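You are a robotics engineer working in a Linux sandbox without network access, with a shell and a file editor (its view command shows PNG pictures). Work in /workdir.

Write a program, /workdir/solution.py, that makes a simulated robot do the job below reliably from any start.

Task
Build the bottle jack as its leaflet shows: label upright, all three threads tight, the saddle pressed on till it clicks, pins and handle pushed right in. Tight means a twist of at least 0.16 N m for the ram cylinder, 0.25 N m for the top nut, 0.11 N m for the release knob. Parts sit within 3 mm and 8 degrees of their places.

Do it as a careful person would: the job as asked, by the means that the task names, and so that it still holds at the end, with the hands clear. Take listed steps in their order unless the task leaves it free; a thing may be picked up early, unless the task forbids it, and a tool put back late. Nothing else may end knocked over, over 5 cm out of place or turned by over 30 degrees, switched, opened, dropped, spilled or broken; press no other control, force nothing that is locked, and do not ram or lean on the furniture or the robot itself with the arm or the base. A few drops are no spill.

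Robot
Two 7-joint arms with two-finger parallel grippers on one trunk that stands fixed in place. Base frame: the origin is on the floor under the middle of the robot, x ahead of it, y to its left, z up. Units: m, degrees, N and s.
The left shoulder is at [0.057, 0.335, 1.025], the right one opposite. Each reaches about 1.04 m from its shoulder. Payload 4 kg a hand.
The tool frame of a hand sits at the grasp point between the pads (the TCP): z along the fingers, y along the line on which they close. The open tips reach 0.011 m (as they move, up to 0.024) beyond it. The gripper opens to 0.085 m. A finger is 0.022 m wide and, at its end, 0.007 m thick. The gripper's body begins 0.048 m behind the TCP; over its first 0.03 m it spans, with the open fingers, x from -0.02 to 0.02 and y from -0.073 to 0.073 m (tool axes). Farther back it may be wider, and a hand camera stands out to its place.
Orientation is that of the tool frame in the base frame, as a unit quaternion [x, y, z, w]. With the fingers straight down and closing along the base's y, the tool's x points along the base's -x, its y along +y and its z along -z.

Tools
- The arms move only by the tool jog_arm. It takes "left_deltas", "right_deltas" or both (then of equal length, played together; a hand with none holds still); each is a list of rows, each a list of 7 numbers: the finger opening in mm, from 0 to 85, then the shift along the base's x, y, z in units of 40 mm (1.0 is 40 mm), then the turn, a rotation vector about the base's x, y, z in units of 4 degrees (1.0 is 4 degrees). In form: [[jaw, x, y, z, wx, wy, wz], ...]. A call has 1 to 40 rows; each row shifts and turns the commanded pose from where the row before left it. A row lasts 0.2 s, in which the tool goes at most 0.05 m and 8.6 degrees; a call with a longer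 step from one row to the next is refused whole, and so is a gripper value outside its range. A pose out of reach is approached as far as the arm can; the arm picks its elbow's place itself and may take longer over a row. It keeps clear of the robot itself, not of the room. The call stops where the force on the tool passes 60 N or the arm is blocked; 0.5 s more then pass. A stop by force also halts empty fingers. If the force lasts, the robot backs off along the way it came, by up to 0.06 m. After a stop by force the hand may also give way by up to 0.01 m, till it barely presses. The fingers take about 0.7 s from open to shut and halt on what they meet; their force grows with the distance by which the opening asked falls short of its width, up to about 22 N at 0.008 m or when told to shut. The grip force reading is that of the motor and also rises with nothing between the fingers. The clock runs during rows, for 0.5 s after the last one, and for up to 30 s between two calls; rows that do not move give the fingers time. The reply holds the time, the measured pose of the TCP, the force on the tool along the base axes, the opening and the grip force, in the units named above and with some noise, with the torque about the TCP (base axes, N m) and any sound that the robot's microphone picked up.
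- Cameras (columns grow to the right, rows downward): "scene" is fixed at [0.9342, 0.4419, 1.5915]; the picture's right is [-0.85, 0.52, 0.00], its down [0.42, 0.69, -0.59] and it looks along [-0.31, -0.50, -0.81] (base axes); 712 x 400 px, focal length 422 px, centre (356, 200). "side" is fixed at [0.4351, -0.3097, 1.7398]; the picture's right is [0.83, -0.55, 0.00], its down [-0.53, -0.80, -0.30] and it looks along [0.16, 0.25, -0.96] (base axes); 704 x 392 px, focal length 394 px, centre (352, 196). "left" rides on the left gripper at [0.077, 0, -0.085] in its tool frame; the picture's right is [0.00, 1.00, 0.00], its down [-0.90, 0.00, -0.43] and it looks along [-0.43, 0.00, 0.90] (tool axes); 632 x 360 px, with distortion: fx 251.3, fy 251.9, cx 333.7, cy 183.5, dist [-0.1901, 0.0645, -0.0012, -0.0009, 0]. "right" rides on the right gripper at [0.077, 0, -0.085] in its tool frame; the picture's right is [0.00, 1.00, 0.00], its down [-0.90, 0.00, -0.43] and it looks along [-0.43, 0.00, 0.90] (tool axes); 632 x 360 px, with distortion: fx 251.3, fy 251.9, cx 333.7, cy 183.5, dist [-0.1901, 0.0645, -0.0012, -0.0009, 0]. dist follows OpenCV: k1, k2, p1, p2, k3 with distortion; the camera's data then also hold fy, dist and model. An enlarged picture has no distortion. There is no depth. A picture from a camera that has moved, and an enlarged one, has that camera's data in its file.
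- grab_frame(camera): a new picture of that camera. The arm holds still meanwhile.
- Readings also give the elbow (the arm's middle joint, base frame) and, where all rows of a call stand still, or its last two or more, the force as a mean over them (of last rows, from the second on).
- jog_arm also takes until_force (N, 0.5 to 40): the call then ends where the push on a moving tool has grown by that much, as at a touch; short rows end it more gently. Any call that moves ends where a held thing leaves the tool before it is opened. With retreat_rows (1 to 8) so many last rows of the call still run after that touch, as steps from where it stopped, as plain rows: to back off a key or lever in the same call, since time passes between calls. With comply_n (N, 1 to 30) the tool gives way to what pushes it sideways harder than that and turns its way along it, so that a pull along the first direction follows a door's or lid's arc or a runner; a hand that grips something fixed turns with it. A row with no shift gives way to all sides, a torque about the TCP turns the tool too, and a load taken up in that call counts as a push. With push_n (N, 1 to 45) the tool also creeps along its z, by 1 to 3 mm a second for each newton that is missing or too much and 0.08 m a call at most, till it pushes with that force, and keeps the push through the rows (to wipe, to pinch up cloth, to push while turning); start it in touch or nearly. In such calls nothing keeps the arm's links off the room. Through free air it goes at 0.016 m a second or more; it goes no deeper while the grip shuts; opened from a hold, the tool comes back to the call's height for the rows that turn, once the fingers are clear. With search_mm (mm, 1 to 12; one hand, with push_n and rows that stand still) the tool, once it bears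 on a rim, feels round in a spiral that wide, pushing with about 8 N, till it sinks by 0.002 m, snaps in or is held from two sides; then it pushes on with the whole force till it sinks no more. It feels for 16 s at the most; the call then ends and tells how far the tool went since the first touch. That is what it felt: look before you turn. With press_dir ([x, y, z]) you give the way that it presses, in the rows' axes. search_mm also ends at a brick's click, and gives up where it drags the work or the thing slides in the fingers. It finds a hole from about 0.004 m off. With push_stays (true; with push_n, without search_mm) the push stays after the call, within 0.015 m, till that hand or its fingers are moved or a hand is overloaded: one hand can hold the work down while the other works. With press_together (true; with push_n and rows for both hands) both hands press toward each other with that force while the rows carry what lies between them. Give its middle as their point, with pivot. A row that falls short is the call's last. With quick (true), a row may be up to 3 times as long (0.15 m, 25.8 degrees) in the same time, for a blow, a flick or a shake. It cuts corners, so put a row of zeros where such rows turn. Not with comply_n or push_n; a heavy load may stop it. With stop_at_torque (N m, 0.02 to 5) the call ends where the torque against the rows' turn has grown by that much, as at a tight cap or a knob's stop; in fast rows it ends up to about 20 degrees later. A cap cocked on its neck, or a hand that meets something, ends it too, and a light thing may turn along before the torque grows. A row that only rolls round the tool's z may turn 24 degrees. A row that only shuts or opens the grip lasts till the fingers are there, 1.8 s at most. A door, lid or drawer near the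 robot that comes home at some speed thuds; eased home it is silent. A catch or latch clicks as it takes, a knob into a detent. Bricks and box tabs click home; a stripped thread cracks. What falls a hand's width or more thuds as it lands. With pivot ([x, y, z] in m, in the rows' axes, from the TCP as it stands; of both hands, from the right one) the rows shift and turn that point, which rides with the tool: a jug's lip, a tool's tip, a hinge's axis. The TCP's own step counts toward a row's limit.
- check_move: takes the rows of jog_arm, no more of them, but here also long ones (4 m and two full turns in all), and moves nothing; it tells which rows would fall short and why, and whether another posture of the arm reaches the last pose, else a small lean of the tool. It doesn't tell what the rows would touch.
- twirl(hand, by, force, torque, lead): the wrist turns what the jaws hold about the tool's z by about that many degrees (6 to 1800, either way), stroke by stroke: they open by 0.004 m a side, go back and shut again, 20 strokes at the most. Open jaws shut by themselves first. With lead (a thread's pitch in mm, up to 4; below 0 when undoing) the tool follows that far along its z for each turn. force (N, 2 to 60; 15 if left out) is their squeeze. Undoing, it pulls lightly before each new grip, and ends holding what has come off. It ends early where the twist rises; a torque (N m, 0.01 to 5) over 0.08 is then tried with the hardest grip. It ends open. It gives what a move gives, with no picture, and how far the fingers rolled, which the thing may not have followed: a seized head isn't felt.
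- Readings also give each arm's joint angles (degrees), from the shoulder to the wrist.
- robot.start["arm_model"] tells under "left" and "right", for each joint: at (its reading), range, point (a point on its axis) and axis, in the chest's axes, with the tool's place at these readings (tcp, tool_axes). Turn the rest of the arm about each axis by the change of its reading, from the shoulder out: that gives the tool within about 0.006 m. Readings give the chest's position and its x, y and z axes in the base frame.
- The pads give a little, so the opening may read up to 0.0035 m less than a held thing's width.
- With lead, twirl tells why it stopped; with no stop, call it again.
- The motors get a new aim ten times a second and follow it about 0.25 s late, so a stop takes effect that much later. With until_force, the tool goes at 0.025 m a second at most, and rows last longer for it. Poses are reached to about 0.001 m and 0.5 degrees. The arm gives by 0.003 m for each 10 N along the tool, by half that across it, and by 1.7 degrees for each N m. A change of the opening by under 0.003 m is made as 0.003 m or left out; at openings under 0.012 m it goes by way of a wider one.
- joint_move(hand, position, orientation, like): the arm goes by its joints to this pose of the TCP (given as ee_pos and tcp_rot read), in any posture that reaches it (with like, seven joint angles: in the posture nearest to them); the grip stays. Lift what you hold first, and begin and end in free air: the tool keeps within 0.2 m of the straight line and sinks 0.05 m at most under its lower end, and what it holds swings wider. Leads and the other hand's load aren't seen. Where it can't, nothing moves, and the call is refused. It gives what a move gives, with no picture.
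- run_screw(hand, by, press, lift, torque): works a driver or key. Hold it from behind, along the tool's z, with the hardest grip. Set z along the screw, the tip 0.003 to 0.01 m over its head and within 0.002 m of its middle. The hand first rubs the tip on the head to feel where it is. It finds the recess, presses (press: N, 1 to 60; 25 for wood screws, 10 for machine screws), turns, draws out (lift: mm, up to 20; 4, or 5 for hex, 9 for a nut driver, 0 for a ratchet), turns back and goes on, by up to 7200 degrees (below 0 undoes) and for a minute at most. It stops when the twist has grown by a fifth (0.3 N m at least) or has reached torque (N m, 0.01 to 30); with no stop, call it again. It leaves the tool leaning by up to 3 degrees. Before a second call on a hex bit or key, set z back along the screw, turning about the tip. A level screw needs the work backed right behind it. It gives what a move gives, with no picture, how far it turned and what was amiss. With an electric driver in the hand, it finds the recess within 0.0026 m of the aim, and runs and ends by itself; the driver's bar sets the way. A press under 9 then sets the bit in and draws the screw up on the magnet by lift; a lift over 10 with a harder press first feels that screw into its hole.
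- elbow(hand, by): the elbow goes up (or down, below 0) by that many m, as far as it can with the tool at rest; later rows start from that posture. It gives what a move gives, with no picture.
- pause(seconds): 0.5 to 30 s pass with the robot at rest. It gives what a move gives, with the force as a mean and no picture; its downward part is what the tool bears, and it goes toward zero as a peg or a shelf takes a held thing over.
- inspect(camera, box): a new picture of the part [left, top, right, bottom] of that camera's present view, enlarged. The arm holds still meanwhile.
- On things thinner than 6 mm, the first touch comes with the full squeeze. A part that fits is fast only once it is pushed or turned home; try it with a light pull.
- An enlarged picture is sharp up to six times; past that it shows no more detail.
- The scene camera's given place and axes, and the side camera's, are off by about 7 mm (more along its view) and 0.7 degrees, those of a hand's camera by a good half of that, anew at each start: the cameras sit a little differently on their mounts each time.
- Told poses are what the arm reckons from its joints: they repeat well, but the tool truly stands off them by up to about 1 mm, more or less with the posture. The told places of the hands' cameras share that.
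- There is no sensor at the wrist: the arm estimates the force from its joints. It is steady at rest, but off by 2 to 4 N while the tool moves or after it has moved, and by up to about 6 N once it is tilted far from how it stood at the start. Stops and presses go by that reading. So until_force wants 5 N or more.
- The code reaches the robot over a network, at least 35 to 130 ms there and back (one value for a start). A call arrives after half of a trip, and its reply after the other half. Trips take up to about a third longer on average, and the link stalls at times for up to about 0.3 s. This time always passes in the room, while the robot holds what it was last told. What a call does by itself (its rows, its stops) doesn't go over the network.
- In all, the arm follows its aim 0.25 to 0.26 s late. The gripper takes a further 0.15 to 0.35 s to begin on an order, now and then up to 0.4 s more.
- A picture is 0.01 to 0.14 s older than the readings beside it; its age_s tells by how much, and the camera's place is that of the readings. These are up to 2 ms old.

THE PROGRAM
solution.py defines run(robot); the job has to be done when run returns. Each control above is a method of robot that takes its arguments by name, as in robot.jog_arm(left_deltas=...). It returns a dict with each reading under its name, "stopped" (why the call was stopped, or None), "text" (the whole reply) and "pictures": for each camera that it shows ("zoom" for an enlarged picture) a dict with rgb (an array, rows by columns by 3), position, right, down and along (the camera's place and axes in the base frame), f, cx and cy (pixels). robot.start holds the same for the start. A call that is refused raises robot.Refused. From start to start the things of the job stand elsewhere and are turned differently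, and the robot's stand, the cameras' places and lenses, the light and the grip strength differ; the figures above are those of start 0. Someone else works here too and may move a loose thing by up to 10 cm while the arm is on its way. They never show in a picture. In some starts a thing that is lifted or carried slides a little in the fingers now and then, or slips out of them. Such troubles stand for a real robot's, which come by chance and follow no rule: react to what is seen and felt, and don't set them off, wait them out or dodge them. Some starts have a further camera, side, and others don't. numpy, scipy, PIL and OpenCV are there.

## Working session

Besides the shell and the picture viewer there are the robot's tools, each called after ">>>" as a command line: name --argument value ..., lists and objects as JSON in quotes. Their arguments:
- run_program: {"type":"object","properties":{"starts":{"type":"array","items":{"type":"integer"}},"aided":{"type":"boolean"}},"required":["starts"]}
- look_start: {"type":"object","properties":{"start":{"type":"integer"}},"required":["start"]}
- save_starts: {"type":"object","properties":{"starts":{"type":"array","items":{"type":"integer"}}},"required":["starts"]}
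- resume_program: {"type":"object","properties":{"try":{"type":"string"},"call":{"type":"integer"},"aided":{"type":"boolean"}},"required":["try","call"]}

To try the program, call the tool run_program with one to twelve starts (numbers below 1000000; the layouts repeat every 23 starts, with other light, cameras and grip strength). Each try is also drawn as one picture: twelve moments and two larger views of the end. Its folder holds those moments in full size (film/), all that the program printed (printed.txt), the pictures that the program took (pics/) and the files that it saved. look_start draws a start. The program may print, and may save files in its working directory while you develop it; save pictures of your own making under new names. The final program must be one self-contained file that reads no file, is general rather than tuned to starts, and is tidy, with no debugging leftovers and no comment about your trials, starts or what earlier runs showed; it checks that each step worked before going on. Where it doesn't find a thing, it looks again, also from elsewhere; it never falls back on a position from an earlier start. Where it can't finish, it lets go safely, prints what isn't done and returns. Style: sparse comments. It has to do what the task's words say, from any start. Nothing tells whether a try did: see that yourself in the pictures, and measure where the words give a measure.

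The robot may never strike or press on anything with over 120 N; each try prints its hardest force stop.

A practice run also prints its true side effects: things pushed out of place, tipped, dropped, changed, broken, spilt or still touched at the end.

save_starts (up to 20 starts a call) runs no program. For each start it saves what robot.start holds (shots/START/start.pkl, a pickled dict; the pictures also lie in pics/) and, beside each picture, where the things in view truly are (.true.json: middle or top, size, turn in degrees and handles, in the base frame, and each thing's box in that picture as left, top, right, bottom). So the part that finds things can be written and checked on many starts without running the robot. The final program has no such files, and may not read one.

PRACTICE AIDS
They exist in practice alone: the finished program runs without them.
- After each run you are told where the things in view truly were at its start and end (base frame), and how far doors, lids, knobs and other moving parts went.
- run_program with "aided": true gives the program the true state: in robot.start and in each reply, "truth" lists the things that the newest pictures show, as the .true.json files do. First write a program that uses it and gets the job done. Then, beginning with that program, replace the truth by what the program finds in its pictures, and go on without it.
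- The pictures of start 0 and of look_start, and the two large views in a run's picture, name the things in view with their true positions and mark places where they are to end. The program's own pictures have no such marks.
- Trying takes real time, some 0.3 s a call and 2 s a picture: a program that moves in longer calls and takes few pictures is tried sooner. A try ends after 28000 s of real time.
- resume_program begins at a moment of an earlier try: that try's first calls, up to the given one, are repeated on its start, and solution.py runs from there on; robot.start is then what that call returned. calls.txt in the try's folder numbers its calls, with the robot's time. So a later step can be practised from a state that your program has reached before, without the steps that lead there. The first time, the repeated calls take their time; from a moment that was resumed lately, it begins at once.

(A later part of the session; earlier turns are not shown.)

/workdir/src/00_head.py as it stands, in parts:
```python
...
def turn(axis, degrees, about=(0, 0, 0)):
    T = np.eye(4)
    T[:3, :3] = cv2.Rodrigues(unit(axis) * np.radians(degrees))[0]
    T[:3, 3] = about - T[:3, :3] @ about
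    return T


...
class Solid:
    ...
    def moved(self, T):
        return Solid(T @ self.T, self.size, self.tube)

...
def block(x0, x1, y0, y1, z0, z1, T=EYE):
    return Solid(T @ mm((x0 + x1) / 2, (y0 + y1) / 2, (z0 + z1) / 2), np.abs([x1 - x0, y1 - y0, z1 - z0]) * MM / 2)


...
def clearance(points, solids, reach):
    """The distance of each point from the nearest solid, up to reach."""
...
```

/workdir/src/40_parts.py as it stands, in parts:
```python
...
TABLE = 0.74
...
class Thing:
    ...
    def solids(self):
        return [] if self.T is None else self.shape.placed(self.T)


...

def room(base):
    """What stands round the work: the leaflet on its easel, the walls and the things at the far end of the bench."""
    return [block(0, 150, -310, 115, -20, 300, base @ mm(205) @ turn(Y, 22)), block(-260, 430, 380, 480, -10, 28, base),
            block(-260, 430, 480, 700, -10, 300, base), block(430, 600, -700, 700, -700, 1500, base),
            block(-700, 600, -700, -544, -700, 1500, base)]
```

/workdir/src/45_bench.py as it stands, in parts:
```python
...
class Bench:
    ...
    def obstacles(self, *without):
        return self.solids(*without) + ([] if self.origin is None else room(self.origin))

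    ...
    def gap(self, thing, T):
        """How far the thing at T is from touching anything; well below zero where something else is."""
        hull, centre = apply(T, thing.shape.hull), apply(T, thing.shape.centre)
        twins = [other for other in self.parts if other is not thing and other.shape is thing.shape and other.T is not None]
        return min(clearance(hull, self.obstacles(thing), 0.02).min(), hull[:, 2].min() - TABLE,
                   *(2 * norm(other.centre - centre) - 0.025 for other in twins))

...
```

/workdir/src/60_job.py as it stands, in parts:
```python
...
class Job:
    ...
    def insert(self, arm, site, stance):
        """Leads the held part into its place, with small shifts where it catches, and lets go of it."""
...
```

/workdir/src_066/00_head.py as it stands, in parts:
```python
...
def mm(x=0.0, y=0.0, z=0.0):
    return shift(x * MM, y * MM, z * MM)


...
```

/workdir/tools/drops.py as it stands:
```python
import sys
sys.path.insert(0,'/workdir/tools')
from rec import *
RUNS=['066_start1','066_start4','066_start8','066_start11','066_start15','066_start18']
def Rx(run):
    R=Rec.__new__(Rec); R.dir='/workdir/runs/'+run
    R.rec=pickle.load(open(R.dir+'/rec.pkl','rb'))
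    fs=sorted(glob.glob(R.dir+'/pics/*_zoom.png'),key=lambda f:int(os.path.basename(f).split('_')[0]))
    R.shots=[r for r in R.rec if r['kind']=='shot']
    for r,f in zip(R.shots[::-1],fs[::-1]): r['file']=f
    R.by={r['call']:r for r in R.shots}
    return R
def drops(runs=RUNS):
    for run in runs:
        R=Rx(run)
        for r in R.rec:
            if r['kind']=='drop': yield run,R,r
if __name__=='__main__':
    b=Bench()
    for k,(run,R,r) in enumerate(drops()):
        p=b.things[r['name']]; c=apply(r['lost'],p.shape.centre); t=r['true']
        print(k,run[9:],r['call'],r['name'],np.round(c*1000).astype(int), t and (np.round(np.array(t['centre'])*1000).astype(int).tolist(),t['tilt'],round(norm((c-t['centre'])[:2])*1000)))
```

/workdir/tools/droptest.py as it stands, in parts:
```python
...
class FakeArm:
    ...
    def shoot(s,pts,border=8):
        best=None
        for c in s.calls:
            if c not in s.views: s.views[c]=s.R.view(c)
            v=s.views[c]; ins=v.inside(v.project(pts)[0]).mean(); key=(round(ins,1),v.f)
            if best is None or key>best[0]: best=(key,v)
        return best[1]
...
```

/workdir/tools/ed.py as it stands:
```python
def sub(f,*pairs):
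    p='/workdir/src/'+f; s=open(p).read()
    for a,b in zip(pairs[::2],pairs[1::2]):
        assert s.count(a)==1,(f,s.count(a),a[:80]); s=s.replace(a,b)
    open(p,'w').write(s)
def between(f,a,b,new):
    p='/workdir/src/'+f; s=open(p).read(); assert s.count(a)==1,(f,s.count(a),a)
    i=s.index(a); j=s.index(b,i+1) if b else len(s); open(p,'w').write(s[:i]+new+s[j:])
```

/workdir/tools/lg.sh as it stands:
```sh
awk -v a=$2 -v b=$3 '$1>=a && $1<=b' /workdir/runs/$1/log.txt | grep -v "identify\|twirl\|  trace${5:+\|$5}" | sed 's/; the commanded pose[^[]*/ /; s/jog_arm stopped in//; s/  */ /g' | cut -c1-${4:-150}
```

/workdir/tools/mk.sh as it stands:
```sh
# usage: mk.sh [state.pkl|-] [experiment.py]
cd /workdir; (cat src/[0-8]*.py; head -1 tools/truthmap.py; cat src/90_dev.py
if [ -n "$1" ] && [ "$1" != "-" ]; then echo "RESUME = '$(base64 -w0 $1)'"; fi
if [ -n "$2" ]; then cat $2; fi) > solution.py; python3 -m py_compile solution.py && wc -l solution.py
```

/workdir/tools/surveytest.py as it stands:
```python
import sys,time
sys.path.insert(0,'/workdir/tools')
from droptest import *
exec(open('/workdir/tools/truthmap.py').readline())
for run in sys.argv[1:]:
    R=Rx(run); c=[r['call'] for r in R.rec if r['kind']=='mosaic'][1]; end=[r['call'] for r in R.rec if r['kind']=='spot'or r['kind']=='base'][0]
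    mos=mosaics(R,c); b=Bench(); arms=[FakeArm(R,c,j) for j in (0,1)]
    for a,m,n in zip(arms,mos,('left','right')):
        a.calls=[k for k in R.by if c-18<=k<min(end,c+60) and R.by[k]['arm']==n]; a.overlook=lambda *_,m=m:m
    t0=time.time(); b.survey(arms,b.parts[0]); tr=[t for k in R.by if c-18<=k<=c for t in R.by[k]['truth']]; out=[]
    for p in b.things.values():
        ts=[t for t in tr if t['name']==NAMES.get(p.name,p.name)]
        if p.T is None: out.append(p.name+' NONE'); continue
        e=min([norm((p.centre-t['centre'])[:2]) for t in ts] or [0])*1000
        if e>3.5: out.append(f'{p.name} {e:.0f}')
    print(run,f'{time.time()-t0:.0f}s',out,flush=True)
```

```bash
cd /workdir && export OMP_NUM_THREADS=1 OPENBLAS_NUM_THREADS=1 && sed -i 's/            v=s.views\[c\]; ins/            v=s.views[c]; v.white=s.white; ins/' tools/droptest.py && sed -i "s/a.overlook=lambda \*_,m=m:m/a.overlook=lambda *_,m=m:m; a.white=m.white/; s/out.append(f'{p.name} {e:.0f}')/out.append(f'{p.name} {e:.0f} {p.centre.round(3)}')/" tools/surveytest.py
python3 tools/surveytest.py 064_start1 064_start10 064_start11 064_start12 064_start14 > /tmp/o1 2>&1 & python3 tools/surveytest.py 064_start3 064_start8 064_start9 057_start0 057_start20 > /tmp/o2 2>&1; wait; cat /tmp/o1 /tmp/o2; grep -m3 "identify pump\|identify ram cyl" runs/064_start1/log.txt runs/064_start10/log.txt runs/065_start6/log.txt | cut -c1-200
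```

```text
064_start1 38s ['pump board 489 [ 0.6   -0.347  0.759]']
064_start10 45s ['ram cylinder NONE']
064_start11 33s ['pump board 458 [ 0.579 -0.364  0.759]']
064_start12 29s ['top nut NONE']
064_start14 26s []
064_start3 27s []
064_start8 36s []
064_start9 35s ['pump board 551 [ 0.662 -0.315  0.759]']
057_start0 34s ['seal board 472 [0.726 0.171 0.755]']
057_start20 29s ['pump board 533 [ 0.663 -0.303  0.759]']
runs/064_start1/log.txt:  36    19  identify pump board True rough [0.58, 0.58, 0.46, 0.46] zoom [] [ 599.8 -347.1  759. ] yaw 7 e[  25.8 -488.1    4. ] y-90 t0
runs/064_start1/log.txt:  38    19  identify ram cylinder False rough [0.07] zoom [] 
runs/064_start1/log.txt:  60    19  identify ram cylinder False rough [0.56, 0.56, 0.31, 0.28] zoom [0.54, 0.54, 0.31, 0.26] 
runs/064_start10/log.txt:  36    18  identify pump board True rough [0.61, 0.61, 0.47, 0.47] zoom [] [ 659.6 -303.2  759. ] yaw -3 
runs/064_start10/log.txt:  38    18  identify ram cylinder False rough [0.04] zoom [] 
runs/064_start10/log.txt:  54    18  identify ram cylinder True rough [0.56, 0.56, 0.31, 0.26] zoom [0.67] [692.7 337.  755.9] yaw 138 e[-1.3  1.   0.9] y48 t90
runs/065_start6/log.txt:  36    17  identify pump board True rough [0.62, 0.61, 0.5, 0.48] zoom [] [ 662.4 -184.8  759. ] yaw -1 e[  22.4 -411.8    4. ] y-100 t0
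runs/065_start6/log.txt:  40    17  identify ram cylinder False rough [0.08] zoom [] 
runs/065_start6/log.txt:  56    17  identify ram cylinder True rough [0.68, 0.68, 0.41, 0.4] zoom [0.75] [576.3   6.9 755.9] yaw -115 e[-0.7  0.9 -0.1] y58 t90
```

```bash
cd /workdir && export OMP_NUM_THREADS=1 OPENBLAS_NUM_THREADS=1 && grep -m4 "identify top nut" runs/064_start12/log.txt | cut -c1-200; python3 - <<'E'
import sys
sys.path.insert(0,'tools')
from ed import *
sub('45_bench.py','''        return min(clearance(hull, self.obstacles(thing), 0.02).min(), hull[:, 2].min() - TABLE,
''','''        return min(clearance(hull, [*self.solids(thing), EASEL.moved(self.origin)], 0.02).min(), hull[:, 2].min() - TABLE,
''')
between('40_parts.py','def room(base)',None,'''EASEL = block(0, 150, -310, 115, -20, 300, mm(205) @ turn(Y, 22))
ROOM = [EASEL, block(-260, 430, 380, 480, -10, 28), block(-260, 430, 480, 700, -10, 300),
        block(430, 600, -700, 700, -700, 1500), block(-700, 600, -700, -544, -700, 1500)]
''')
sub('40_parts.py','EASEL = block','# Seen from the base: the leaflet on its easel, the things at the far end of the bench and the walls.\nEASEL = block')
sub('45_bench.py','([] if self.origin is None else room(self.origin))','[s.moved(self.origin) for s in ROOM if self.origin is not None]')
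E
python3 tools/surveytest.py 064_start10 > /tmp/o1 2>&1 & python3 tools/surveytest.py 064_start12 > /tmp/o2 2>&1; wait; cat /tmp/o1 /tmp/o2
```

```text
  42    17  identify top nut False rough [0.04] zoom [] 
  60    17  identify top nut False rough [0.35, 0.26, 0.21, 0.21] zoom [0.36, 0.22] 
  64    17  identify top nut False rough [0.24, 0.21, 0.2, 0.18] zoom [] 
  64    17  identify top nut False rough [] zoom [] 
064_start10 34s []
064_start12 29s ['top nut NONE']
```

```bash
cd /workdir && cp -r src src_067 && sh tools/mk.sh - exp/chaos.py
```

```text
2281 solution.py
```

>>> run_program --starts '[25,28,29,35,44,45,30,39,40,42]' --aided true

```text
start 25: the program ran to its end; ended at 1968 s after 1126 calls; force stops 0; side effects: bj wiper on the floor; picture: runs/067_start25/film.png
truly, at the start (base frame, m): tank o-ring middle [0.417, 0.22, 0.769], turned -90.0 degrees; oil tank middle [0.597, 0.308, 0.808], turned -90.0 degrees; jack ram middle [0.516, 0.317, 0.82], turned -90.0 degrees; wiper ring middle [0.429, 0.315, 0.769], turned -90.0 degrees; pump plunger middle [0.538, -0.188, 0.786], turned -80.0 degrees; pump lever middle [0.377, -0.037, 0.753], turned 77.0 degrees; clevis pin middle [0.419, -0.213, 0.775], turned -80.0 degrees; clevis pin middle [0.429, -0.27, 0.775], turned -80.0 degrees; jack handle middle [0.523, -0.323, 0.778], turned 10.0 degrees; ram cylinder middle [0.465, 0.106, 0.756], turned 10.0 degrees; top nut middle [0.457, -0.068, 0.753], turned 98.0 degrees; jack saddle middle [0.699, -0.195, 0.75], turned -156.0 degrees; release knob middle [0.714, -0.123, 0.753], turned -145.0 degrees; jack parts board middle [0.512, -0.26, 0.759], turned -80.0 degrees; jack parts board middle [0.509, 0.265, 0.755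], turned -90.0 degrees; paste tin middle [0.559, 0.476, 0.749], turned -90.0 degrees
truly, at the end (base frame, m): tank o-ring middle [0.601, 0.043, 0.761], turned 112.0 degrees; oil tank middle [0.601, 0.044, 0.813], turned -95.0 degrees; jack ram middle [0.601, 0.044, 0.83], turned -66.0 degrees; wiper ring middle [0.419, 0.113, 0.002], turned 128.0 degrees; pump plunger middle [0.538, -0.188, 0.786], turned -80.0 degrees; pump lever middle [0.377, -0.037, 0.753], turned 77.0 degrees; clevis pin middle [0.419, -0.213, 0.775], turned -80.0 degrees; clevis pin middle [0.429, -0.27, 0.775], turned -80.0 degrees; jack handle middle [0.523, -0.323, 0.778], turned 10.0 degrees; ram cylinder middle [0.601, 0.043, 0.815], turned 164.0 degrees; top nut middle [0.601, 0.043, 0.876], turned -55.0 degrees; jack saddle middle [0.699, -0.195, 0.75], turned -156.0 degrees; release knob middle [0.556, 0.001, 0.771], turned -39.0 degrees; o-ring carton middle [0.459, 0.476, 0.75], turned -4.0 degrees; jack parts board middle [0.512, -0.26, 0.759], turned -80.0 degrees; seal kit box left front ear middle [0.437, 0.637, 0.741], turned to -0.0 degrees (shut 90.0, open 0.0)
truly, parts that move: seal kit box left front ear turns from 90 (shut) to 0 (open) degrees: -0 at the start, -0 to -0 on the way, -0 at the end
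84 release knob: the release knob is not where it was seen
460 oil tank: chaos
663 wiper ring: chaos
910 wiper ring: the wiper ring did not get to its place
984 wiper ring: the wiper ring is no longer in the fingers
985 wiper ring: the left arm stopped (left hand): the held thing left the tool; the commanded pose is now the measured one
1100 Stopped because the wiper ring is nowhere to be seen. Not done: wiper ring, saddle, plunger, lever, post pin, plunger pin, handle
done 6 calls 1114 clock 1968 real 2049

start 28: the program ran to its end; ended at 1632 s after 978 calls; force stops 0; side effects: none; picture: runs/067_start28/film.png
truly, at the start (base frame, m): tank o-ring middle [0.546, 0.048, 0.769], turned -80.0 degrees; oil tank middle [0.708, 0.285, 0.79], turned 152.0 degrees; jack ram middle [0.628, 0.161, 0.82], turned -80.0 degrees; wiper ring middle [0.542, 0.144, 0.769], turned -80.0 degrees; pump plunger middle [0.677, -0.296, 0.786], turned -83.0 degrees; pump lever middle [0.619, -0.338, 0.771], turned -83.0 degrees; clevis pin middle [0.557, -0.316, 0.775], turned -83.0 degrees; clevis pin middle [0.564, -0.373, 0.775], turned -83.0 degrees; jack handle middle [0.655, -0.431, 0.778], turned 7.0 degrees; ram cylinder middle [0.565, 0.265, 0.756], turned 164.0 degrees; top nut middle [0.636, 0.069, 0.771], turned -80.0 degrees; jack saddle middle [0.79, -0.141, 0.75], turned 49.0 degrees; release knob middle [0.539, -0.143, 0.753], turned -26.0 degrees; jack parts board middle [0.647, -0.367, 0.759], turned -83.0 degrees; jack base middle [0.689, -0.09, 0.788], turned -90.0 degrees; jack parts board middle [0.629, 0.108, 0.755], turned -80.0 degrees
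truly, at the end (base frame, m): tank o-ring middle [0.691, -0.064, 0.761], turned 172.0 degrees; oil tank middle [0.691, -0.065, 0.813], turned -92.0 degrees; jack ram middle [0.62, 0.06, 0.796], turned 102.0 degrees; wiper ring middle [0.542, 0.144, 0.769], turned -80.0 degrees; pump plunger middle [0.677, -0.296, 0.786], turned -83.0 degrees; pump lever middle [0.619, -0.338, 0.771], turned -83.0 degrees; clevis pin middle [0.557, -0.316, 0.775], turned -83.0 degrees; clevis pin middle [0.564, -0.373, 0.775], turned -83.0 degrees; jack handle middle [0.655, -0.431, 0.778], turned 7.0 degrees; ram cylinder middle [0.691, -0.064, 0.815], turned 158.0 degrees; top nut middle [0.636, 0.068, 0.771], turned -80.0 degrees; jack saddle middle [0.79, -0.141, 0.75], turned 49.0 degrees; release knob middle [0.648, -0.108, 0.771], turned 81.0 degrees
truly, parts that move: seal kit box left front ear turns from 90 (shut) to 0 (open) degrees: -0 at the start, -0 to -0 on the way, -0 at the end; seal kit box inner wall turns from 90 (shut) to 0 (open) degrees: -0 at the start, -0 to -0 on the way, -0 at the end
241 ram cylinder: chaos
483 ram: chaos
547 ram: the ram is not where it was seen
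600 ram: the ram is not where it was seen
763 ram: the ram is not where it was seen
964 Stopped because the ram is nowhere to be seen. Not done: ram, top nut, wiper ring, saddle, plunger, lever, post pin, plunger pin, handle
done 4 calls 978 clock 1632 real 1614

start 29: the program ran to its end; ended at 784 s after 456 calls; force stops 0; side effects: bj cylinder on the floor; picture: runs/067_start29/film.png
truly, at the start (base frame, m): tank o-ring middle [0.541, 0.2, 0.769], turned -100.0 degrees; oil tank middle [0.854, 0.278, 0.79], turned -95.0 degrees; jack ram middle [0.657, 0.277, 0.82], turned -100.0 degrees; wiper ring middle [0.57, 0.291, 0.769], turned -100.0 degrees; pump plunger middle [0.702, -0.12, 0.786], turned -91.0 degrees; pump lever middle [0.639, -0.154, 0.771], turned -91.0 degrees; clevis pin middle [0.58, -0.123, 0.775], turned -91.0 degrees; clevis pin middle [0.579, -0.181, 0.775], turned -91.0 degrees; jack handle middle [0.662, -0.25, 0.778], turned -1.0 degrees; ram cylinder middle [0.577, 0.006, 0.756], turned 58.0 degrees; top nut middle [0.478, -0.049, 0.753], turned -98.0 degrees; jack saddle middle [0.808, -0.019, 0.75], turned -83.0 degrees; release knob middle [0.761, -0.183, 0.76], turned -91.0 degrees; jack parts board middle [0.663, -0.186, 0.759], turned -91.0 degrees; jack parts board middle [0.64, 0.227, 0.755], turned -100.0 degrees; o-ring carton middle [0.559, 0.476, 0.75], turned -4.0 degrees
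truly, at the end (base frame, m): tank o-ring middle [0.69, 0.074, 0.765], turned 176.0 degrees; oil tank middle [0.854, 0.278, 0.79], turned -95.0 degrees; jack ram middle [0.657, 0.277, 0.82], turned -100.0 degrees; wiper ring middle [0.57, 0.291, 0.769], turned -100.0 degrees; pump plunger middle [0.702, -0.12, 0.786], turned -91.0 degrees; pump lever middle [0.639, -0.154, 0.771], turned -91.0 degrees; clevis pin middle [0.58, -0.123, 0.775], turned -91.0 degrees; clevis pin middle [0.579, -0.181, 0.775], turned -91.0 degrees; jack handle middle [0.662, -0.25, 0.778], turned -1.0 degrees; ram cylinder middle [0.414, 0.545, 0.016], turned -123.0 degrees; top nut middle [0.478, -0.049, 0.753], turned -98.0 degrees; jack saddle middle [0.808, -0.019, 0.75], turned -83.0 degrees; release knob middle [0.647, 0.029, 0.771], turned -27.0 degrees
truly, parts that move: seal kit box left front ear turns from 90 (shut) to 0 (open) degrees: -0 at the start, -0 to -0 on the way, -0 at the end
242 ram cylinder: the ram cylinder is not where it was seen
311 ram cylinder: chaos
442 Stopped because the ram cylinder is nowhere to be seen. Not done: ram cylinder, oil tank, ram, top nut, wiper ring, saddle, plunger, lever, post pin, plunger pin, handle
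done 2 calls 456 clock 784 real 766

start 35: the program ran to its end; ended at 1046 s after 606 calls; force stops 0; side effects: none; picture: runs/067_start35/film.png
truly, at the start (base frame, m): tank o-ring middle [0.592, 0.126, 0.769], turned -93.0 degrees; oil tank middle [0.739, 0.338, 0.79], turned 142.0 degrees; jack ram middle [0.697, 0.218, 0.82], turned -93.0 degrees; wiper ring middle [0.609, 0.22, 0.769], turned -93.0 degrees; pump plunger middle [0.729, -0.221, 0.786], turned -84.0 degrees; pump lever middle [0.559, -0.043, 0.753], turned 136.0 degrees; clevis pin middle [0.609, -0.237, 0.775], turned -84.0 degrees; clevis pin middle [0.615, -0.295, 0.775], turned -84.0 degrees; jack handle middle [0.705, -0.354, 0.778], turned 6.0 degrees; ram cylinder middle [0.776, 0.114, 0.805], turned -93.0 degrees; top nut middle [0.81, -0.008, 0.753], turned 68.0 degrees; jack saddle middle [0.852, -0.148, 0.75], turned -2.0 degrees; release knob middle [0.581, -0.117, 0.753], turned 13.0 degrees; jack parts board middle [0.698, -0.29, 0.759], turned -84.0 degrees; jack parts board middle [0.686, 0.167, 0.755], turned -93.0 degrees; o-ring carton middle [0.559, 0.426, 0.75], turned -4.0 degrees
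truly, at the end (base frame, m): tank o-ring middle [0.671, -0.026, 0.765], turned 175.0 degrees; oil tank middle [0.74, 0.363, 0.768], turned 120.0 degrees; jack ram middle [0.697, 0.218, 0.82], turned -93.0 degrees; wiper ring middle [0.609, 0.22, 0.769], turned -93.0 degrees; pump plunger middle [0.729, -0.221, 0.786], turned -84.0 degrees; pump lever middle [0.559, -0.043, 0.753], turned 136.0 degrees; clevis pin middle [0.609, -0.237, 0.775], turned -84.0 degrees; clevis pin middle [0.615, -0.295, 0.775], turned -84.0 degrees; jack handle middle [0.705, -0.354, 0.778], turned 6.0 degrees; ram cylinder middle [0.67, -0.025, 0.815], turned -104.0 degrees; top nut middle [0.81, -0.008, 0.753], turned 68.0 degrees; jack saddle middle [0.852, -0.148, 0.75], turned -2.0 degrees; release knob middle [0.63, -0.071, 0.771], turned 43.0 degrees
truly, parts that move: seal kit box left front ear turns from 90 (shut) to 0 (open) degrees: -0 at the start, -0 to -0 on the way, -0 at the end; seal kit box left side turns from 90 (shut) to 0 (open) degrees: 0 at the start, 0 to 0 on the way, 0 at the end; seal kit box front wall turns from 90 (shut) to 0 (open) degrees: -0 at the start, -0 to -0 on the way, -0 at the end; seal kit box right front ear turns from 90 (shut) to 0 (open) degrees: -0 at the start, -0 to -0 on the way, -0 at the end; seal kit box wall top turns from 90 (shut) to 0 (open) degrees: -0 at the start, -0 to -0 on the way, -0 at the end; seal kit box inner wall turns from 90 (shut) to 0 (open) degrees: -0 at the start, -0 to -0 on the way, -0 at the end
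102 release knob: chaos
402 oil tank: chaos
445 oil tank: there is no way to take the oil tank to its place
469 oil tank: there is no way to take the oil tank to its place
493 oil tank: there is no way to take the oil tank to its place
517 oil tank: there is no way to take the oil tank to its place
541 oil tank: there is no way to take the oil tank to its place
565 oil tank: there is no way to take the oil tank to its place
589 oil tank: there is no way to take the oil tank to its place
589 Stopped because the oil tank could not be fitted. Not done: oil tank, ram, top nut, wiper ring, saddle, plunger, lever, post pin, plunger pin, handle
done 3 calls 603 clock 1046 real 966

start 44: the program ran to its end; ended at 2226 s after 1178 calls; force stops 0; side effects: none; picture: runs/067_start44/film.png
truly, at the start (base frame, m): tank o-ring middle [0.508, 0.092, 0.769], turned -102.0 degrees; oil tank middle [0.531, 0.286, 0.79], turned 112.0 degrees; jack ram middle [0.625, 0.167, 0.82], turned -102.0 degrees; wiper ring middle [0.539, 0.183, 0.769], turned -102.0 degrees; pump plunger middle [0.569, -0.248, 0.786], turned -100.0 degrees; pump lever middle [0.502, -0.271, 0.771], turned -100.0 degrees; clevis pin middle [0.448, -0.231, 0.775], turned -100.0 degrees; clevis pin middle [0.439, -0.289, 0.775], turned -100.0 degrees; jack handle middle [0.509, -0.37, 0.778], turned -10.0 degrees; ram cylinder middle [0.712, -0.09, 0.756], turned 73.0 degrees; top nut middle [0.409, 0.008, 0.753], turned -37.0 degrees; jack saddle middle [0.711, -0.216, 0.75], turned -52.0 degrees; release knob middle [0.733, -0.152, 0.753], turned -114.0 degrees; jack parts board middle [0.52, -0.307, 0.759], turned -100.0 degrees; jack base middle [0.589, -0.09, 0.788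], turned -90.0 degrees; jack parts board middle [0.607, 0.118, 0.755], turned -102.0 degrees
truly, at the end (base frame, m): tank o-ring middle [0.598, -0.056, 0.761], turned 132.0 degrees; oil tank middle [0.599, -0.057, 0.813], turned -88.0 degrees; jack ram middle [0.598, -0.056, 0.83], turned -162.0 degrees; wiper ring middle [0.598, -0.056, 0.887], turned 153.0 degrees; pump plunger middle [0.599, -0.14, 0.796], turned -89.0 degrees; pump lever middle [0.599, -0.144, 0.826], turned -89.0 degrees; clevis pin middle [0.599, -0.11, 0.826], turned -89.0 degrees; clevis pin middle [0.599, -0.14, 0.824], turned -89.0 degrees; jack handle middle [0.602, -0.25, 0.819], turned -89.0 degrees; ram cylinder middle [0.599, -0.056, 0.815], turned -121.0 degrees; top nut middle [0.599, -0.056, 0.876], turned -114.0 degrees; jack saddle middle [0.598, -0.056, 0.905], turned -157.0 degrees; release knob middle [0.556, -0.1, 0.771], turned -65.0 degrees; seal kit box left front ear middle [0.437, 0.537, 0.741], turned to -0.0 degrees (shut 90.0, open 0.0); o-ring carton middle [0.459, 0.376, 0.75], turned -4.0 degrees; jack parts board middle [0.52, -0.307, 0.759], turned -100.0 degrees
truly, parts that move: seal kit box left front ear turns from 90 (shut) to 0 (open) degrees: -0 at the start, -0 to -0 on the way, -0 at the end; seal kit box inner wall turns from 90 (shut) to 0 (open) degrees: -0 at the start, -0 to -0 on the way, -0 at the end; seal kit box right front ear turns from 90 (shut) to 0 (open) degrees: -0 at the start, -0 to -0 on the way, -0 at the end
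214 ram cylinder: chaos
344 oil tank: chaos
386 oil tank: there is no way to take the oil tank to its place
410 oil tank: there is no way to take the oil tank to its place
434 oil tank: there is no way to take the oil tank to its place
735 top nut: chaos
929 plunger: chaos
988 lever: chaos
done 13 calls 1177 clock 2226 real 2076

start 45: the program ran to its end; ended at 1853 s after 943 calls; force stops 0; side effects: none; picture: runs/067_start45/film.png
truly, at the start (base frame, m): tank o-ring middle [0.569, 0.126, 0.769], turned -74.0 degrees; oil tank middle [0.824, 0.01, 0.79], turned -78.0 degrees; jack ram middle [0.639, 0.247, 0.82], turned -74.0 degrees; wiper ring middle [0.555, 0.221, 0.769], turned -74.0 degrees; pump plunger middle [0.664, -0.225, 0.786], turned -95.0 degrees; pump lever middle [0.599, -0.254, 0.771], turned -95.0 degrees; clevis pin middle [0.542, -0.218, 0.775], turned -95.0 degrees; clevis pin middle [0.538, -0.276, 0.775], turned -95.0 degrees; jack handle middle [0.615, -0.352, 0.778], turned -5.0 degrees; ram cylinder middle [0.747, 0.173, 0.805], turned -74.0 degrees; top nut middle [0.49, -0.1, 0.753], turned -95.0 degrees; jack saddle middle [0.822, -0.075, 0.75], turned 13.0 degrees; release knob middle [0.8, -0.246, 0.753], turned -74.0 degrees; jack parts board middle [0.646, 0.195, 0.755], turned -74.0 degrees; o-ring carton middle [0.559, 0.426, 0.75], turned -4.0 degrees; paste tin middle [0.659, 0.426, 0.749], turned -90.0 degrees
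truly, at the end (base frame, m): tank o-ring middle [0.665, -0.017, 0.761], turned 162.0 degrees; oil tank middle [0.665, -0.017, 0.813], turned -88.0 degrees; jack ram middle [0.666, -0.017, 0.83], turned 24.0 degrees; wiper ring middle [0.665, -0.017, 0.887], turned -159.0 degrees; pump plunger middle [0.673, -0.101, 0.796], turned -84.0 degrees; pump lever middle [0.673, -0.105, 0.826], turned -85.0 degrees; clevis pin middle [0.671, -0.071, 0.826], turned -85.0 degrees; clevis pin middle [0.673, -0.101, 0.824], turned 95.0 degrees; jack handle middle [0.683, -0.21, 0.819], turned -85.0 degrees; ram cylinder middle [0.665, -0.017, 0.815], turned -82.0 degrees; top nut middle [0.665, -0.017, 0.876], turned 74.0 degrees; jack saddle middle [0.666, -0.017, 0.905], turned 79.0 degrees; release knob middle [0.626, -0.065, 0.771], turned -147.0 degrees
truly, parts that move: seal kit box left front ear turns from 90 (shut) to 0 (open) degrees: -0 at the start, -0 to -0 on the way, -0 at the end; seal kit box inner wall turns from 90 (shut) to 0 (open) degrees: -0 at the start, -0 to -0 on the way, -0 at the end
288 oil tank: chaos
442 top nut: chaos
633 plunger: chaos
756 plunger pin: chaos
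853 handle: chaos
done 13 calls 942 clock 1853 real 1746

start 30: the program ran to its end; ended at 1029 s after 533 calls; force stops 0; side effects: none; picture: runs/067_start30/film.png
truly, at the start (base frame, m): tank o-ring middle [0.592, 0.184, 0.769], turned -118.0 degrees; oil tank middle [0.791, 0.175, 0.808], turned -118.0 degrees; jack ram middle [0.726, 0.222, 0.82], turned -118.0 degrees; wiper ring middle [0.647, 0.262, 0.769], turned -118.0 degrees; pump plunger middle [0.717, -0.27, 0.786], turned -81.0 degrees; pump lever middle [0.662, -0.314, 0.771], turned -81.0 degrees; clevis pin middle [0.598, -0.293, 0.775], turned -81.0 degrees; clevis pin middle [0.607, -0.351, 0.775], turned -81.0 degrees; jack handle middle [0.701, -0.405, 0.778], turned 9.0 degrees; ram cylinder middle [0.581, -0.12, 0.756], turned -129.0 degrees; top nut middle [0.581, -0.042, 0.753], turned -103.0 degrees; jack saddle middle [0.777, -0.261, 0.758], turned -81.0 degrees; release knob middle [0.787, -0.322, 0.76], turned -81.0 degrees; o-ring carton middle [0.559, 0.376, 0.75], turned -4.0 degrees; jack parts board middle [0.694, 0.18, 0.755], turned -118.0 degrees; paste tin middle [0.659, 0.376, 0.749], turned -90.0 degrees
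truly, at the end (base frame, m): tank o-ring middle [0.697, -0.091, 0.761], turned -145.0 degrees; oil tank middle [0.698, -0.091, 0.813], turned -88.0 degrees; jack ram middle [0.602, -0.106, 0.752], turned 168.0 degrees; wiper ring middle [0.647, 0.262, 0.769], turned -118.0 degrees; pump plunger middle [0.717, -0.27, 0.786], turned -81.0 degrees; pump lever middle [0.662, -0.314, 0.771], turned -81.0 degrees; clevis pin middle [0.598, -0.293, 0.775], turned -81.0 degrees; clevis pin middle [0.607, -0.351, 0.775], turned -81.0 degrees; jack handle middle [0.701, -0.405, 0.778], turned 9.0 degrees; ram cylinder middle [0.698, -0.09, 0.815], turned 151.0 degrees; top nut middle [0.575, -0.041, 0.753], turned -104.0 degrees; jack saddle middle [0.777, -0.261, 0.758], turned -81.0 degrees; release knob middle [0.656, -0.136, 0.771], turned -94.0 degrees
truly, parts that move: seal kit box left front ear turns from 90 (shut) to 0 (open) degrees: -0 at the start, -0 to -0 on the way, -0 at the end; seal kit box inner wall turns from 90 (shut) to 0 (open) degrees: -0 at the start, -0 to -0 on the way, -0 at the end
190 O-ring: chaos
525 ram: the ram does not go in
525 ram: there is no clear way for the left arm
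525 ram: there is no clear way for the left arm
525 ram: there is no clear way for the left arm
525 ram: there is no clear way for the left arm
525 ram: there is no clear way for the left arm
525 ram: there is no clear way for the left arm
525 ram: there is no clear way for the left arm
525 Stopped because the ram could not be fitted. Not done: ram, top nut, wiper ring, saddle, plunger, lever, post pin, plunger pin, handle
done 4 calls 533 clock 1028 real 938

start 39: the program ran to its end; ended at 2966 s after 1870 calls; force stops 0; side effects: none; picture: runs/067_start39/film.png
truly, at the start (base frame, m): tank o-ring middle [0.582, 0.121, 0.769], turned -95.0 degrees; oil tank middle [0.695, 0.33, 0.79], turned -152.0 degrees; jack ram middle [0.689, 0.21, 0.82], turned -95.0 degrees; wiper ring middle [0.601, 0.215, 0.769], turned -95.0 degrees; pump plunger middle [0.68, -0.214, 0.786], turned -84.0 degrees; pump lever middle [0.622, -0.254, 0.771], turned -84.0 degrees; clevis pin middle [0.559, -0.231, 0.775], turned -84.0 degrees; clevis pin middle [0.566, -0.288, 0.775], turned -84.0 degrees; jack handle middle [0.656, -0.347, 0.778], turned 6.0 degrees; ram cylinder middle [0.575, -0.027, 0.756], turned 120.0 degrees; top nut middle [0.674, 0.119, 0.771], turned -95.0 degrees; jack saddle middle [0.781, -0.098, 0.75], turned 13.0 degrees; release knob middle [0.833, -0.172, 0.753], turned 51.0 degrees; jack parts board middle [0.649, -0.283, 0.759], turned -84.0 degrees; jack base middle [0.689, -0.04, 0.788], turned -90.0 degrees; jack parts board middle [0.677, 0.159, 0.755], turned -95.0 degrees
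truly, at the end (base frame, m): tank o-ring middle [0.679, -0.04, 0.761], turned 29.0 degrees; oil tank middle [0.678, -0.039, 0.813], turned -87.0 degrees; jack ram middle [0.679, -0.039, 0.83], turned 20.0 degrees; wiper ring middle [0.679, -0.039, 0.887], turned 169.0 degrees; pump plunger middle [0.68, -0.214, 0.786], turned -84.0 degrees; pump lever middle [0.622, -0.254, 0.771], turned -84.0 degrees; clevis pin middle [0.559, -0.231, 0.775], turned -84.0 degrees; clevis pin middle [0.566, -0.288, 0.775], turned -84.0 degrees; jack handle middle [0.656, -0.347, 0.778], turned 6.0 degrees; ram cylinder middle [0.679, -0.039, 0.815], turned 171.0 degrees; top nut middle [0.679, -0.039, 0.876], turned 129.0 degrees; jack saddle middle [0.524, -0.026, 0.75], turned 3.0 degrees; release knob middle [0.637, -0.084, 0.771], turned 3.0 degrees
truly, parts that move: seal kit box left front ear turns from 90 (shut) to 0 (open) degrees: -0 at the start, -0 to -0 on the way, -0 at the end; seal kit box inner wall turns from 90 (shut) to 0 (open) degrees: -0 at the start, -0 to -0 on the way, -0 at the end; seal kit box left side turns from 90 (shut) to 0 (open) degrees: 0 at the start, 0 to 0 on the way, 0 at the end
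192 O-ring: chaos
298 ram cylinder: chaos
434 oil tank: chaos
525 ram: chaos
704 wiper ring: chaos
921 saddle: the saddle does not go in
1070 saddle: the saddle does not go in
1121 saddle: the saddle is no longer in the fingers
1263 saddle: the saddle does not go in
1411 saddle: the saddle does not go in
1559 saddle: the saddle does not go in
1697 saddle: the saddle does not go in
1845 saddle: the saddle does not go in
1845 Stopped because the saddle could not be fitted. Not done: saddle, plunger, lever, post pin, plunger pin, handle
done 7 calls 1866 clock 2966 real 2881

start 40: the program ran to its end; ended at 3631 s after 1972 calls; force stops 0; side effects: none; picture: runs/067_start40/film.png
truly, at the start (base frame, m): tank o-ring middle [0.55, 0.137, 0.769], turned -100.0 degrees; oil tank middle [0.64, 0.332, 0.79], turned -92.0 degrees; jack ram middle [0.665, 0.215, 0.82], turned -100.0 degrees; wiper ring middle [0.578, 0.229, 0.769], turned -100.0 degrees; pump plunger middle [0.586, -0.219, 0.786], turned -79.0 degrees; pump lever middle [0.531, -0.265, 0.771], turned -79.0 degrees; clevis pin middle [0.467, -0.246, 0.775], turned -79.0 degrees; clevis pin middle [0.478, -0.303, 0.775], turned -79.0 degrees; jack handle middle [0.573, -0.355, 0.778], turned 11.0 degrees; ram cylinder middle [0.736, -0.035, 0.756], turned -91.0 degrees; top nut middle [0.548, 0.334, 0.753], turned -85.0 degrees; jack saddle middle [0.645, -0.208, 0.758], turned -79.0 degrees; release knob middle [0.506, -0.002, 0.753], turned -163.0 degrees; jack parts board middle [0.561, -0.291, 0.759], turned -79.0 degrees; jack parts board middle [0.648, 0.165, 0.755], turned -100.0 degrees; jack base middle [0.639, -0.04, 0.788], turned -90.0 degrees
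truly, at the end (base frame, m): tank o-ring middle [0.649, -0.006, 0.761], turned 156.0 degrees; oil tank middle [0.648, -0.006, 0.813], turned -92.0 degrees; jack ram middle [0.649, -0.005, 0.83], turned 26.0 degrees; wiper ring middle [0.493, -0.005, 0.742], turned -115.0 degrees; pump plunger middle [0.586, -0.219, 0.786], turned -79.0 degrees; pump lever middle [0.531, -0.265, 0.771], turned -79.0 degrees; clevis pin middle [0.467, -0.246, 0.775], turned -79.0 degrees; clevis pin middle [0.478, -0.303, 0.775], turned -79.0 degrees; jack handle middle [0.573, -0.355, 0.778], turned 11.0 degrees; ram cylinder middle [0.649, -0.006, 0.815], turned 165.0 degrees; top nut middle [0.649, -0.006, 0.876], turned 68.0 degrees; jack saddle middle [0.645, -0.208, 0.758], turned -79.0 degrees; release knob middle [0.606, -0.05, 0.771], turned -8.0 degrees; o-ring carton middle [0.509, 0.426, 0.75], turned -4.0 degrees; seal kit box left front ear middle [0.487, 0.587, 0.741], turned to -0.0 degrees (shut 90.0, open 0.0)
truly, parts that move: seal kit box left front ear turns from 90 (shut) to 0 (open) degrees: -0 at the start, -0 to -0 on the way, -0 at the end; seal kit box inner wall turns from 90 (shut) to 0 (open) degrees: -0 at the start, -0 to -0 on the way, -0 at the end; seal kit box left side turns from 90 (shut) to 0 (open) degrees: 0 at the start, 0 to 0 on the way, 0 at the end; seal kit box front wall turns from 90 (shut) to 0 (open) degrees: -0 at the start, -0 to -0 on the way, -0 at the end
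81 release knob: chaos
286 ram cylinder: the ram cylinder is not on the jack
397 ram cylinder: the ram cylinder is no longer in the fingers
566 ram cylinder: the ram cylinder does not go in
685 oil tank: chaos
1084 wiper ring: the wiper ring did not get to its place
1249 wiper ring: the wiper ring did not get to its place
1418 wiper ring: the wiper ring did not get to its place
1484 wiper ring: the left hand met something on its way in
1590 wiper ring: the left hand met something on its way in
1781 wiper ring: the wiper ring did not get to its place
1870 wiper ring: the left hand met something on its way in
1958 wiper ring: the left hand met something on its way in
1958 Stopped because the wiper ring could not be fitted. Not done: wiper ring, saddle, plunger, lever, post pin, plunger pin, handle
done 6 calls 1965 clock 3631 real 2985

start 42: the program ran to its end; ended at 3093 s after 1926 calls; force stops 0; side effects: none; picture: runs/067_start42/film.png
truly, at the start (base frame, m): tank o-ring middle [0.502, 0.16, 0.769], turned -85.0 degrees; oil tank middle [0.688, -0.046, 0.79], turned 0.0 degrees; jack ram middle [0.594, 0.265, 0.82], turned -85.0 degrees; wiper ring middle [0.506, 0.256, 0.769], turned -85.0 degrees; pump plunger middle [0.635, -0.22, 0.786], turned -119.0 degrees; pump lever middle [0.489, -0.049, 0.753], turned -76.0 degrees; clevis pin middle [0.526, -0.165, 0.775], turned -119.0 degrees; clevis pin middle [0.498, -0.215, 0.775], turned -119.0 degrees; jack handle middle [0.539, -0.316, 0.778], turned -29.0 degrees; ram cylinder middle [0.388, 0.134, 0.756], turned -73.0 degrees; top nut middle [0.506, 0.388, 0.753], turned -39.0 degrees; jack saddle middle [0.687, -0.248, 0.758], turned -119.0 degrees; release knob middle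 [0.717, 0.073, 0.753], turned -33.0 degrees; jack base middle [0.589, 0.01, 0.788], turned -90.0 degrees; jack parts board middle [0.57, -0.259, 0.759], turned -119.0 degrees; jack parts board middle [0.59, 0.213, 0.755], turned -85.0 degrees
truly, at the end (base frame, m): tank o-ring middle [0.6, 0.043, 0.761], turned -149.0 degrees; oil tank middle [0.601, 0.043, 0.813], turned -90.0 degrees; jack ram middle [0.601, 0.043, 0.83], turned -22.0 degrees; wiper ring middle [0.403, 0.024, 0.742], turned 104.0 degrees; pump plunger middle [0.635, -0.22, 0.786], turned -119.0 degrees; pump lever middle [0.489, -0.049, 0.753], turned -76.0 degrees; clevis pin middle [0.526, -0.165, 0.775], turned -119.0 degrees; clevis pin middle [0.498, -0.215, 0.775], turned -119.0 degrees; jack handle middle [0.538, -0.316, 0.778], turned -29.0 degrees; ram cylinder middle [0.6, 0.043, 0.815], turned -88.0 degrees; top nut middle [0.6, 0.043, 0.876], turned -141.0 degrees; jack saddle middle [0.687, -0.248, 0.758], turned -119.0 degrees; release knob middle [0.555, 0.001, 0.771], turned -84.0 degrees; o-ring carton middle [0.459, 0.476, 0.75], turned -4.0 degrees; seal kit box left front ear middle [0.437, 0.637, 0.741], turned to -0.0 degrees (shut 90.0, open 0.0)
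truly, parts that move: seal kit box inner wall turns from 90 (shut) to 0 (open) degrees: -0 at the start, -0 to -0 on the way, -0 at the end; seal kit box left front ear turns from 90 (shut) to 0 (open) degrees: -0 at the start, -0 to -0 on the way, -0 at the end
80 release knob: chaos
276 O-ring: chaos
437 oil tank: chaos
581 oil tank: the oil tank was upside down
634 oil tank: the oil tank is no longer in the fingers
887 wiper ring: chaos
1053 wiper ring: the wiper ring is no longer in the fingers
1132 wiper ring: the wiper ring is no longer in the fingers
1324 wiper ring: the wiper ring is no longer in the fingers
1399 wiper ring: the left hand met something on its way in
1443 wiper ring: the left hand met something on its way in
1664 wiper ring: the wiper ring did not get to its place
1917 wiper ring: the wiper ring did not get to its place
1917 Stopped because the wiper ring could not be fitted. Not done: wiper ring, saddle, plunger, lever, post pin, plunger pin, handle
done 6 calls 1924 clock 3093 real 2675
```

```bash
cd /workdir && sh tools/lg.sh 067_start39 700 925 190 "squeeze\|trace" | head -90
```

```text
 700 1504 spot wiper ring s0.85/0.85x1 moved [-1.3 1.1 0. ] e[-0.3 -0.6 0.1] y-94 t0
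 704 1513 CHAOS wiper ring [599.4 213.7 799.5]
 704 1513 !! wiper ring: chaos
 739 1552 survey 13s missing []
 739 1552 PLAN wiper ring to goal left tilt 42/42 w4 cost 2.5 0s
 754 1594 spot wiper ring s0.5/0.61x10 moved [-1.6 0.2 -0. ] e[-0.3 -0.5 -0.9] y-95 t7
 765 1613 load wiper ring True s0.29/0.29x1 slid [-0. -0. -0.] [ 0. -0. 0.] e[0.2 0.8 0.2] y165 t7
 766 1613 base s0.77/0.77x1 moved [ 1.3 1.3 -0. ] yaw 1.4 e[ 1.2 0.3 -0. ] y-89 t0
 767 1613 place s0.66/0.66x1 [0.4 0.1 0. ] [0. 0. 0.]
 769 1618 let go at [-1.3 0.7 17.9] F [1.2 0. 3.7]
 771 1622 finish
 783 1651 base s0.61/0.61x6 moved [-1.2 -0.9 0.1] yaw 1.3 e[ 0. -0.6 0. ] y-89 t0
 786 1658 row 13 (right hand): touch [] [[-2.8, -0.4, -0.8]]
 793 1665 bear 12 [16.2] 7 [-1.0 2.2 -1.8][-3 3 13] [0.3 0.2 -0.1][0 1 2]
 796 1674 row 17 (right hand): touch [] [[-1.0, -0.4, -3.3]]
 803 1682 bear 12 [12.4] 7 [-0.2 0.1 -1.3][-2 -1 14] [0.1 0.3 -1.1][-2 0 1]
 804 1683 row 4 (right hand): the held thing left the tool [] [[-2.1, 1.1, -2.5]]
 805 1685 press wiper ring 12 12.9
 806 1685 base s0.61/0.61x6 moved [ 0.6 0.1 -0.2] yaw 1.2 e[ 0.5 -0.4 -0. ] y-89 t0
 807 1685 height wiper ring 8.0 e[-0.3 -1.3 -6. ] y170 t17
 811 1693 base s0.62/0.62x6 moved [-0.2 -0. 0.1] yaw 1.3 e[ 0.4 -0.6 -0. ] y-89 t0
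 814 1700 row 16 (right hand): touch [] [[-2.0, 1.4, -0.2]]
 820 1707 bear 20 [16.3] 6 [0.5 -0.3 -17.0][0 0 2] [-0.5 -0.3 -16.9][0 0 0]
 823 1719 row 27 (right hand): touch [] [[-0.9, -0.7, 0.3]]
 825 1723 press wiper ring 20 1.4
 826 1723 base s0.6/0.6x6 moved [ 0.5 0. -0.1] yaw 1.2 e[ 0.8 -0.4 -0. ] y-89 t0
 827 1723 height wiper ring 0.0 e[-0.1 -1.3 0. ] y169 t0
 827 1723 INSTALL saddle
 827 1723 PLAN saddle to goal right tilt 15/15 w36 cost 1.3 0s
 834 1732 spot saddle s0.57/0.57x10 moved [-1.1 1.5 0. ] e[0.6 0. 0. ] y13 t0
 845 1748 load saddle True s0.03/0.56x14 slid [ 1. -0.1 5.9] [ 0.1 -1. -0. ] e[ 0.8 0.4 -0.2] y43 t1
 846 1748 base s0.66/0.66x1 moved [-0.3 -0.3 -0.1] yaw 1.5 e[ 0.8 -0.5 -0. ] y-89 t0
 847 1748 place s0.62/0.62x1 [0.4 0.2 0. ] [0. 0. 0.]
 848 1751 row 11 (right hand): touch [] [[-3.5, -0.4, -0.6]]
 848 1751 stuck at [ 0.6 0.6 10.1] entry 10
 853 1754 load saddle True s0.57/0.57x14 slid [-0. 0. 0.] [ 0. -0. 0.] e[ 0.4 -0. -0.5] y43 t0
 854 1754 base s0.66/0.66x1 moved [-0. -0.1 -0.1] yaw 1.5 e[ 0.8 -0.6 -0. ] y-89 t0
 855 1754 place s0.62/0.62x1 [ 0.3 -0.1 0. ] [0. 0. 0.]
 856 1758 row 13 (right hand): touch [] [[-2.7, -0.2, -0.2]]
 856 1758 stuck at [ 0.6 0.7 10.2] entry 10
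 861 1762 load saddle True s0.61/0.61x14 slid [-0. -0. 0.] [-0. -0.1 0. ] e[ 0.9 -0. -0.2] y43 t1
 862 1762 base s0.65/0.65x1 moved [-0.4 -0.1 -0. ] yaw 1.5 e[ 0.4 -0.7 -0. ] y-89 t0
 863 1762 place s0.64/0.64x1 [ 0.2 -0.4 -0. ] [0. 0. 0.]
 864 1765 row 10 (right hand): touch [] [[-1.8, 0.6, -0.1]]
 864 1765 stuck at [-0.2 -1.8 10. ] entry 10
 869 1768 load saddle True s0.56/0.56x14 slid [-0. 0. 0.] [ 0. -0.1 -0. ] e[1. 0.6 0.1] y43 t1
 870 1768 base s0.66/0.66x1 moved [0.2 0.2 0. ] yaw 1.5 e[ 0.6 -0.5 -0. ] y-89 t0
 871 1768 place s0.63/0.63x1 [ 0.4 -0.1 0. ] [0. 0. 0.]
 872 1772 row 11 (right hand): touch [] [[-3.2, 0.4, -1.3]]
 872 1772 stuck at [ 0.9 0.1 10. ] entry 10
 877 1775 load saddle True s0.61/0.61x14 slid [-0. 0. 0.] [ 0. -0. 0.] e[ 0.9 -0.2 -0. ] y43 t1
 878 1775 base s0.65/0.65x6 moved [ 0.3 -0.1 -0. ] yaw 1.5 e[ 0.9 -0.6 -0. ] y-89 t0
 879 1775 place s0.64/0.64x1 [ 0.3 -0.3 -0. ] [0. 0. 0.]
 880 1779 row 14 (right hand): touch [] [[-2.9, -0.8, -3.1]]
 880 1779 stuck at [-0.8 0.1 10. ] entry 10
 885 1783 load saddle True s0.56/0.56x14 slid [ 0. -0. 0.] [-0. -0. 0.] e[ 0.5 -0. -0.2] y42 t1
 886 1783 base s0.63/0.64x6 moved [-0.3 -0. 0. ] yaw 1.5 e[ 0.6 -0.6 -0. ] y-89 t0
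 887 1783 place s0.65/0.65x1 [ 0.3 -0.1 0. ] [0. 0. 0.]
 888 1787 row 15 (right hand): touch [] [[-3.5, 1.6, -1.0]]
 888 1787 stuck at [ 1.3 -0.5 10.1] entry 10
 893 1790 load saddle True s0.55/0.55x14 slid [-0. -0. 0.] [ 0. -0. -0.] e[ 1.1 -0.1 -0. ] y43 t1
 894 1790 base s0.66/0.66x1 moved [0.1 0.3 0. ] yaw 1.6 e[ 0.8 -0.4 -0. ] y-89 t0
 895 1790 place s0.61/0.61x1 [0.5 0.2 0. ] [0. 0. 0.]
 896 1794 row 14 (right hand): touch [] [[-1.4, 1.1, -2.5]]
 896 1794 stuck at [ 1.1 2.8 10.1] entry 10
 901 1799 load saddle True s0.57/0.57x14 slid [-0. 0. 0.] [ 0. -0. 0.] e[ 0.8 0.4 -0.6] y42 t0
 902 1799 base s0.64/0.64x6 moved [-0.1 -0.2 -0. ] yaw 1.5 e[ 0.7 -0.5 -0. ] y-89 t0
 903 1799 place s0.63/0.63x1 [ 0.3 -0.1 0. ] [0. 0. 0.]
 904 1802 row 10 (right hand): touch [] [[-1.9, 2.2, -0.3]]
 904 1802 stuck at [-0.2 -3.1 10.1] entry 10
 909 1808 load saddle True s0.57/0.57x14 slid [-0. 0. 0.] [ 0. -0. 0.] e[ 1. 0.5 -0.4] y42 t1
 910 1808 base s0.67/0.67x1 moved [-0.1 0.2 0. ] yaw 1.5 e[ 0.6 -0.3 -0. ] y-89 t0
 911 1808 place s0.62/0.62x1 [0.4 0. 0. ] [0. 0. 0.]
 912 1811 row 11 (right hand): touch [] [[-3.2, -1.4, -0.5]]
 912 1811 stuck at [-2. 0.8 9.8] entry 10
 917 1814 load saddle True s0.58/0.58x14 slid [ 0. -0. 0.] [0. 0. 0.] e[ 1. 0.7 -0.4] y43 t1
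 918 1814 base s0.67/0.67x1 moved [ 0. -0.2 -0. ] yaw 1.5 e[ 0.6 -0.5 -0. ] y-89 t0
 919 1814 place s0.62/0.62x1 [ 0.4 -0.2 -0. ] [0. 0. 0.]
 920 1819 row 16 (right hand): touch [] [[-3.3, 1.7, -2.9]]
 920 1819 stuck at [ 2.9 -0.7 10.1] entry 10
 921 1821 !! saddle: the saddle does not go in
```

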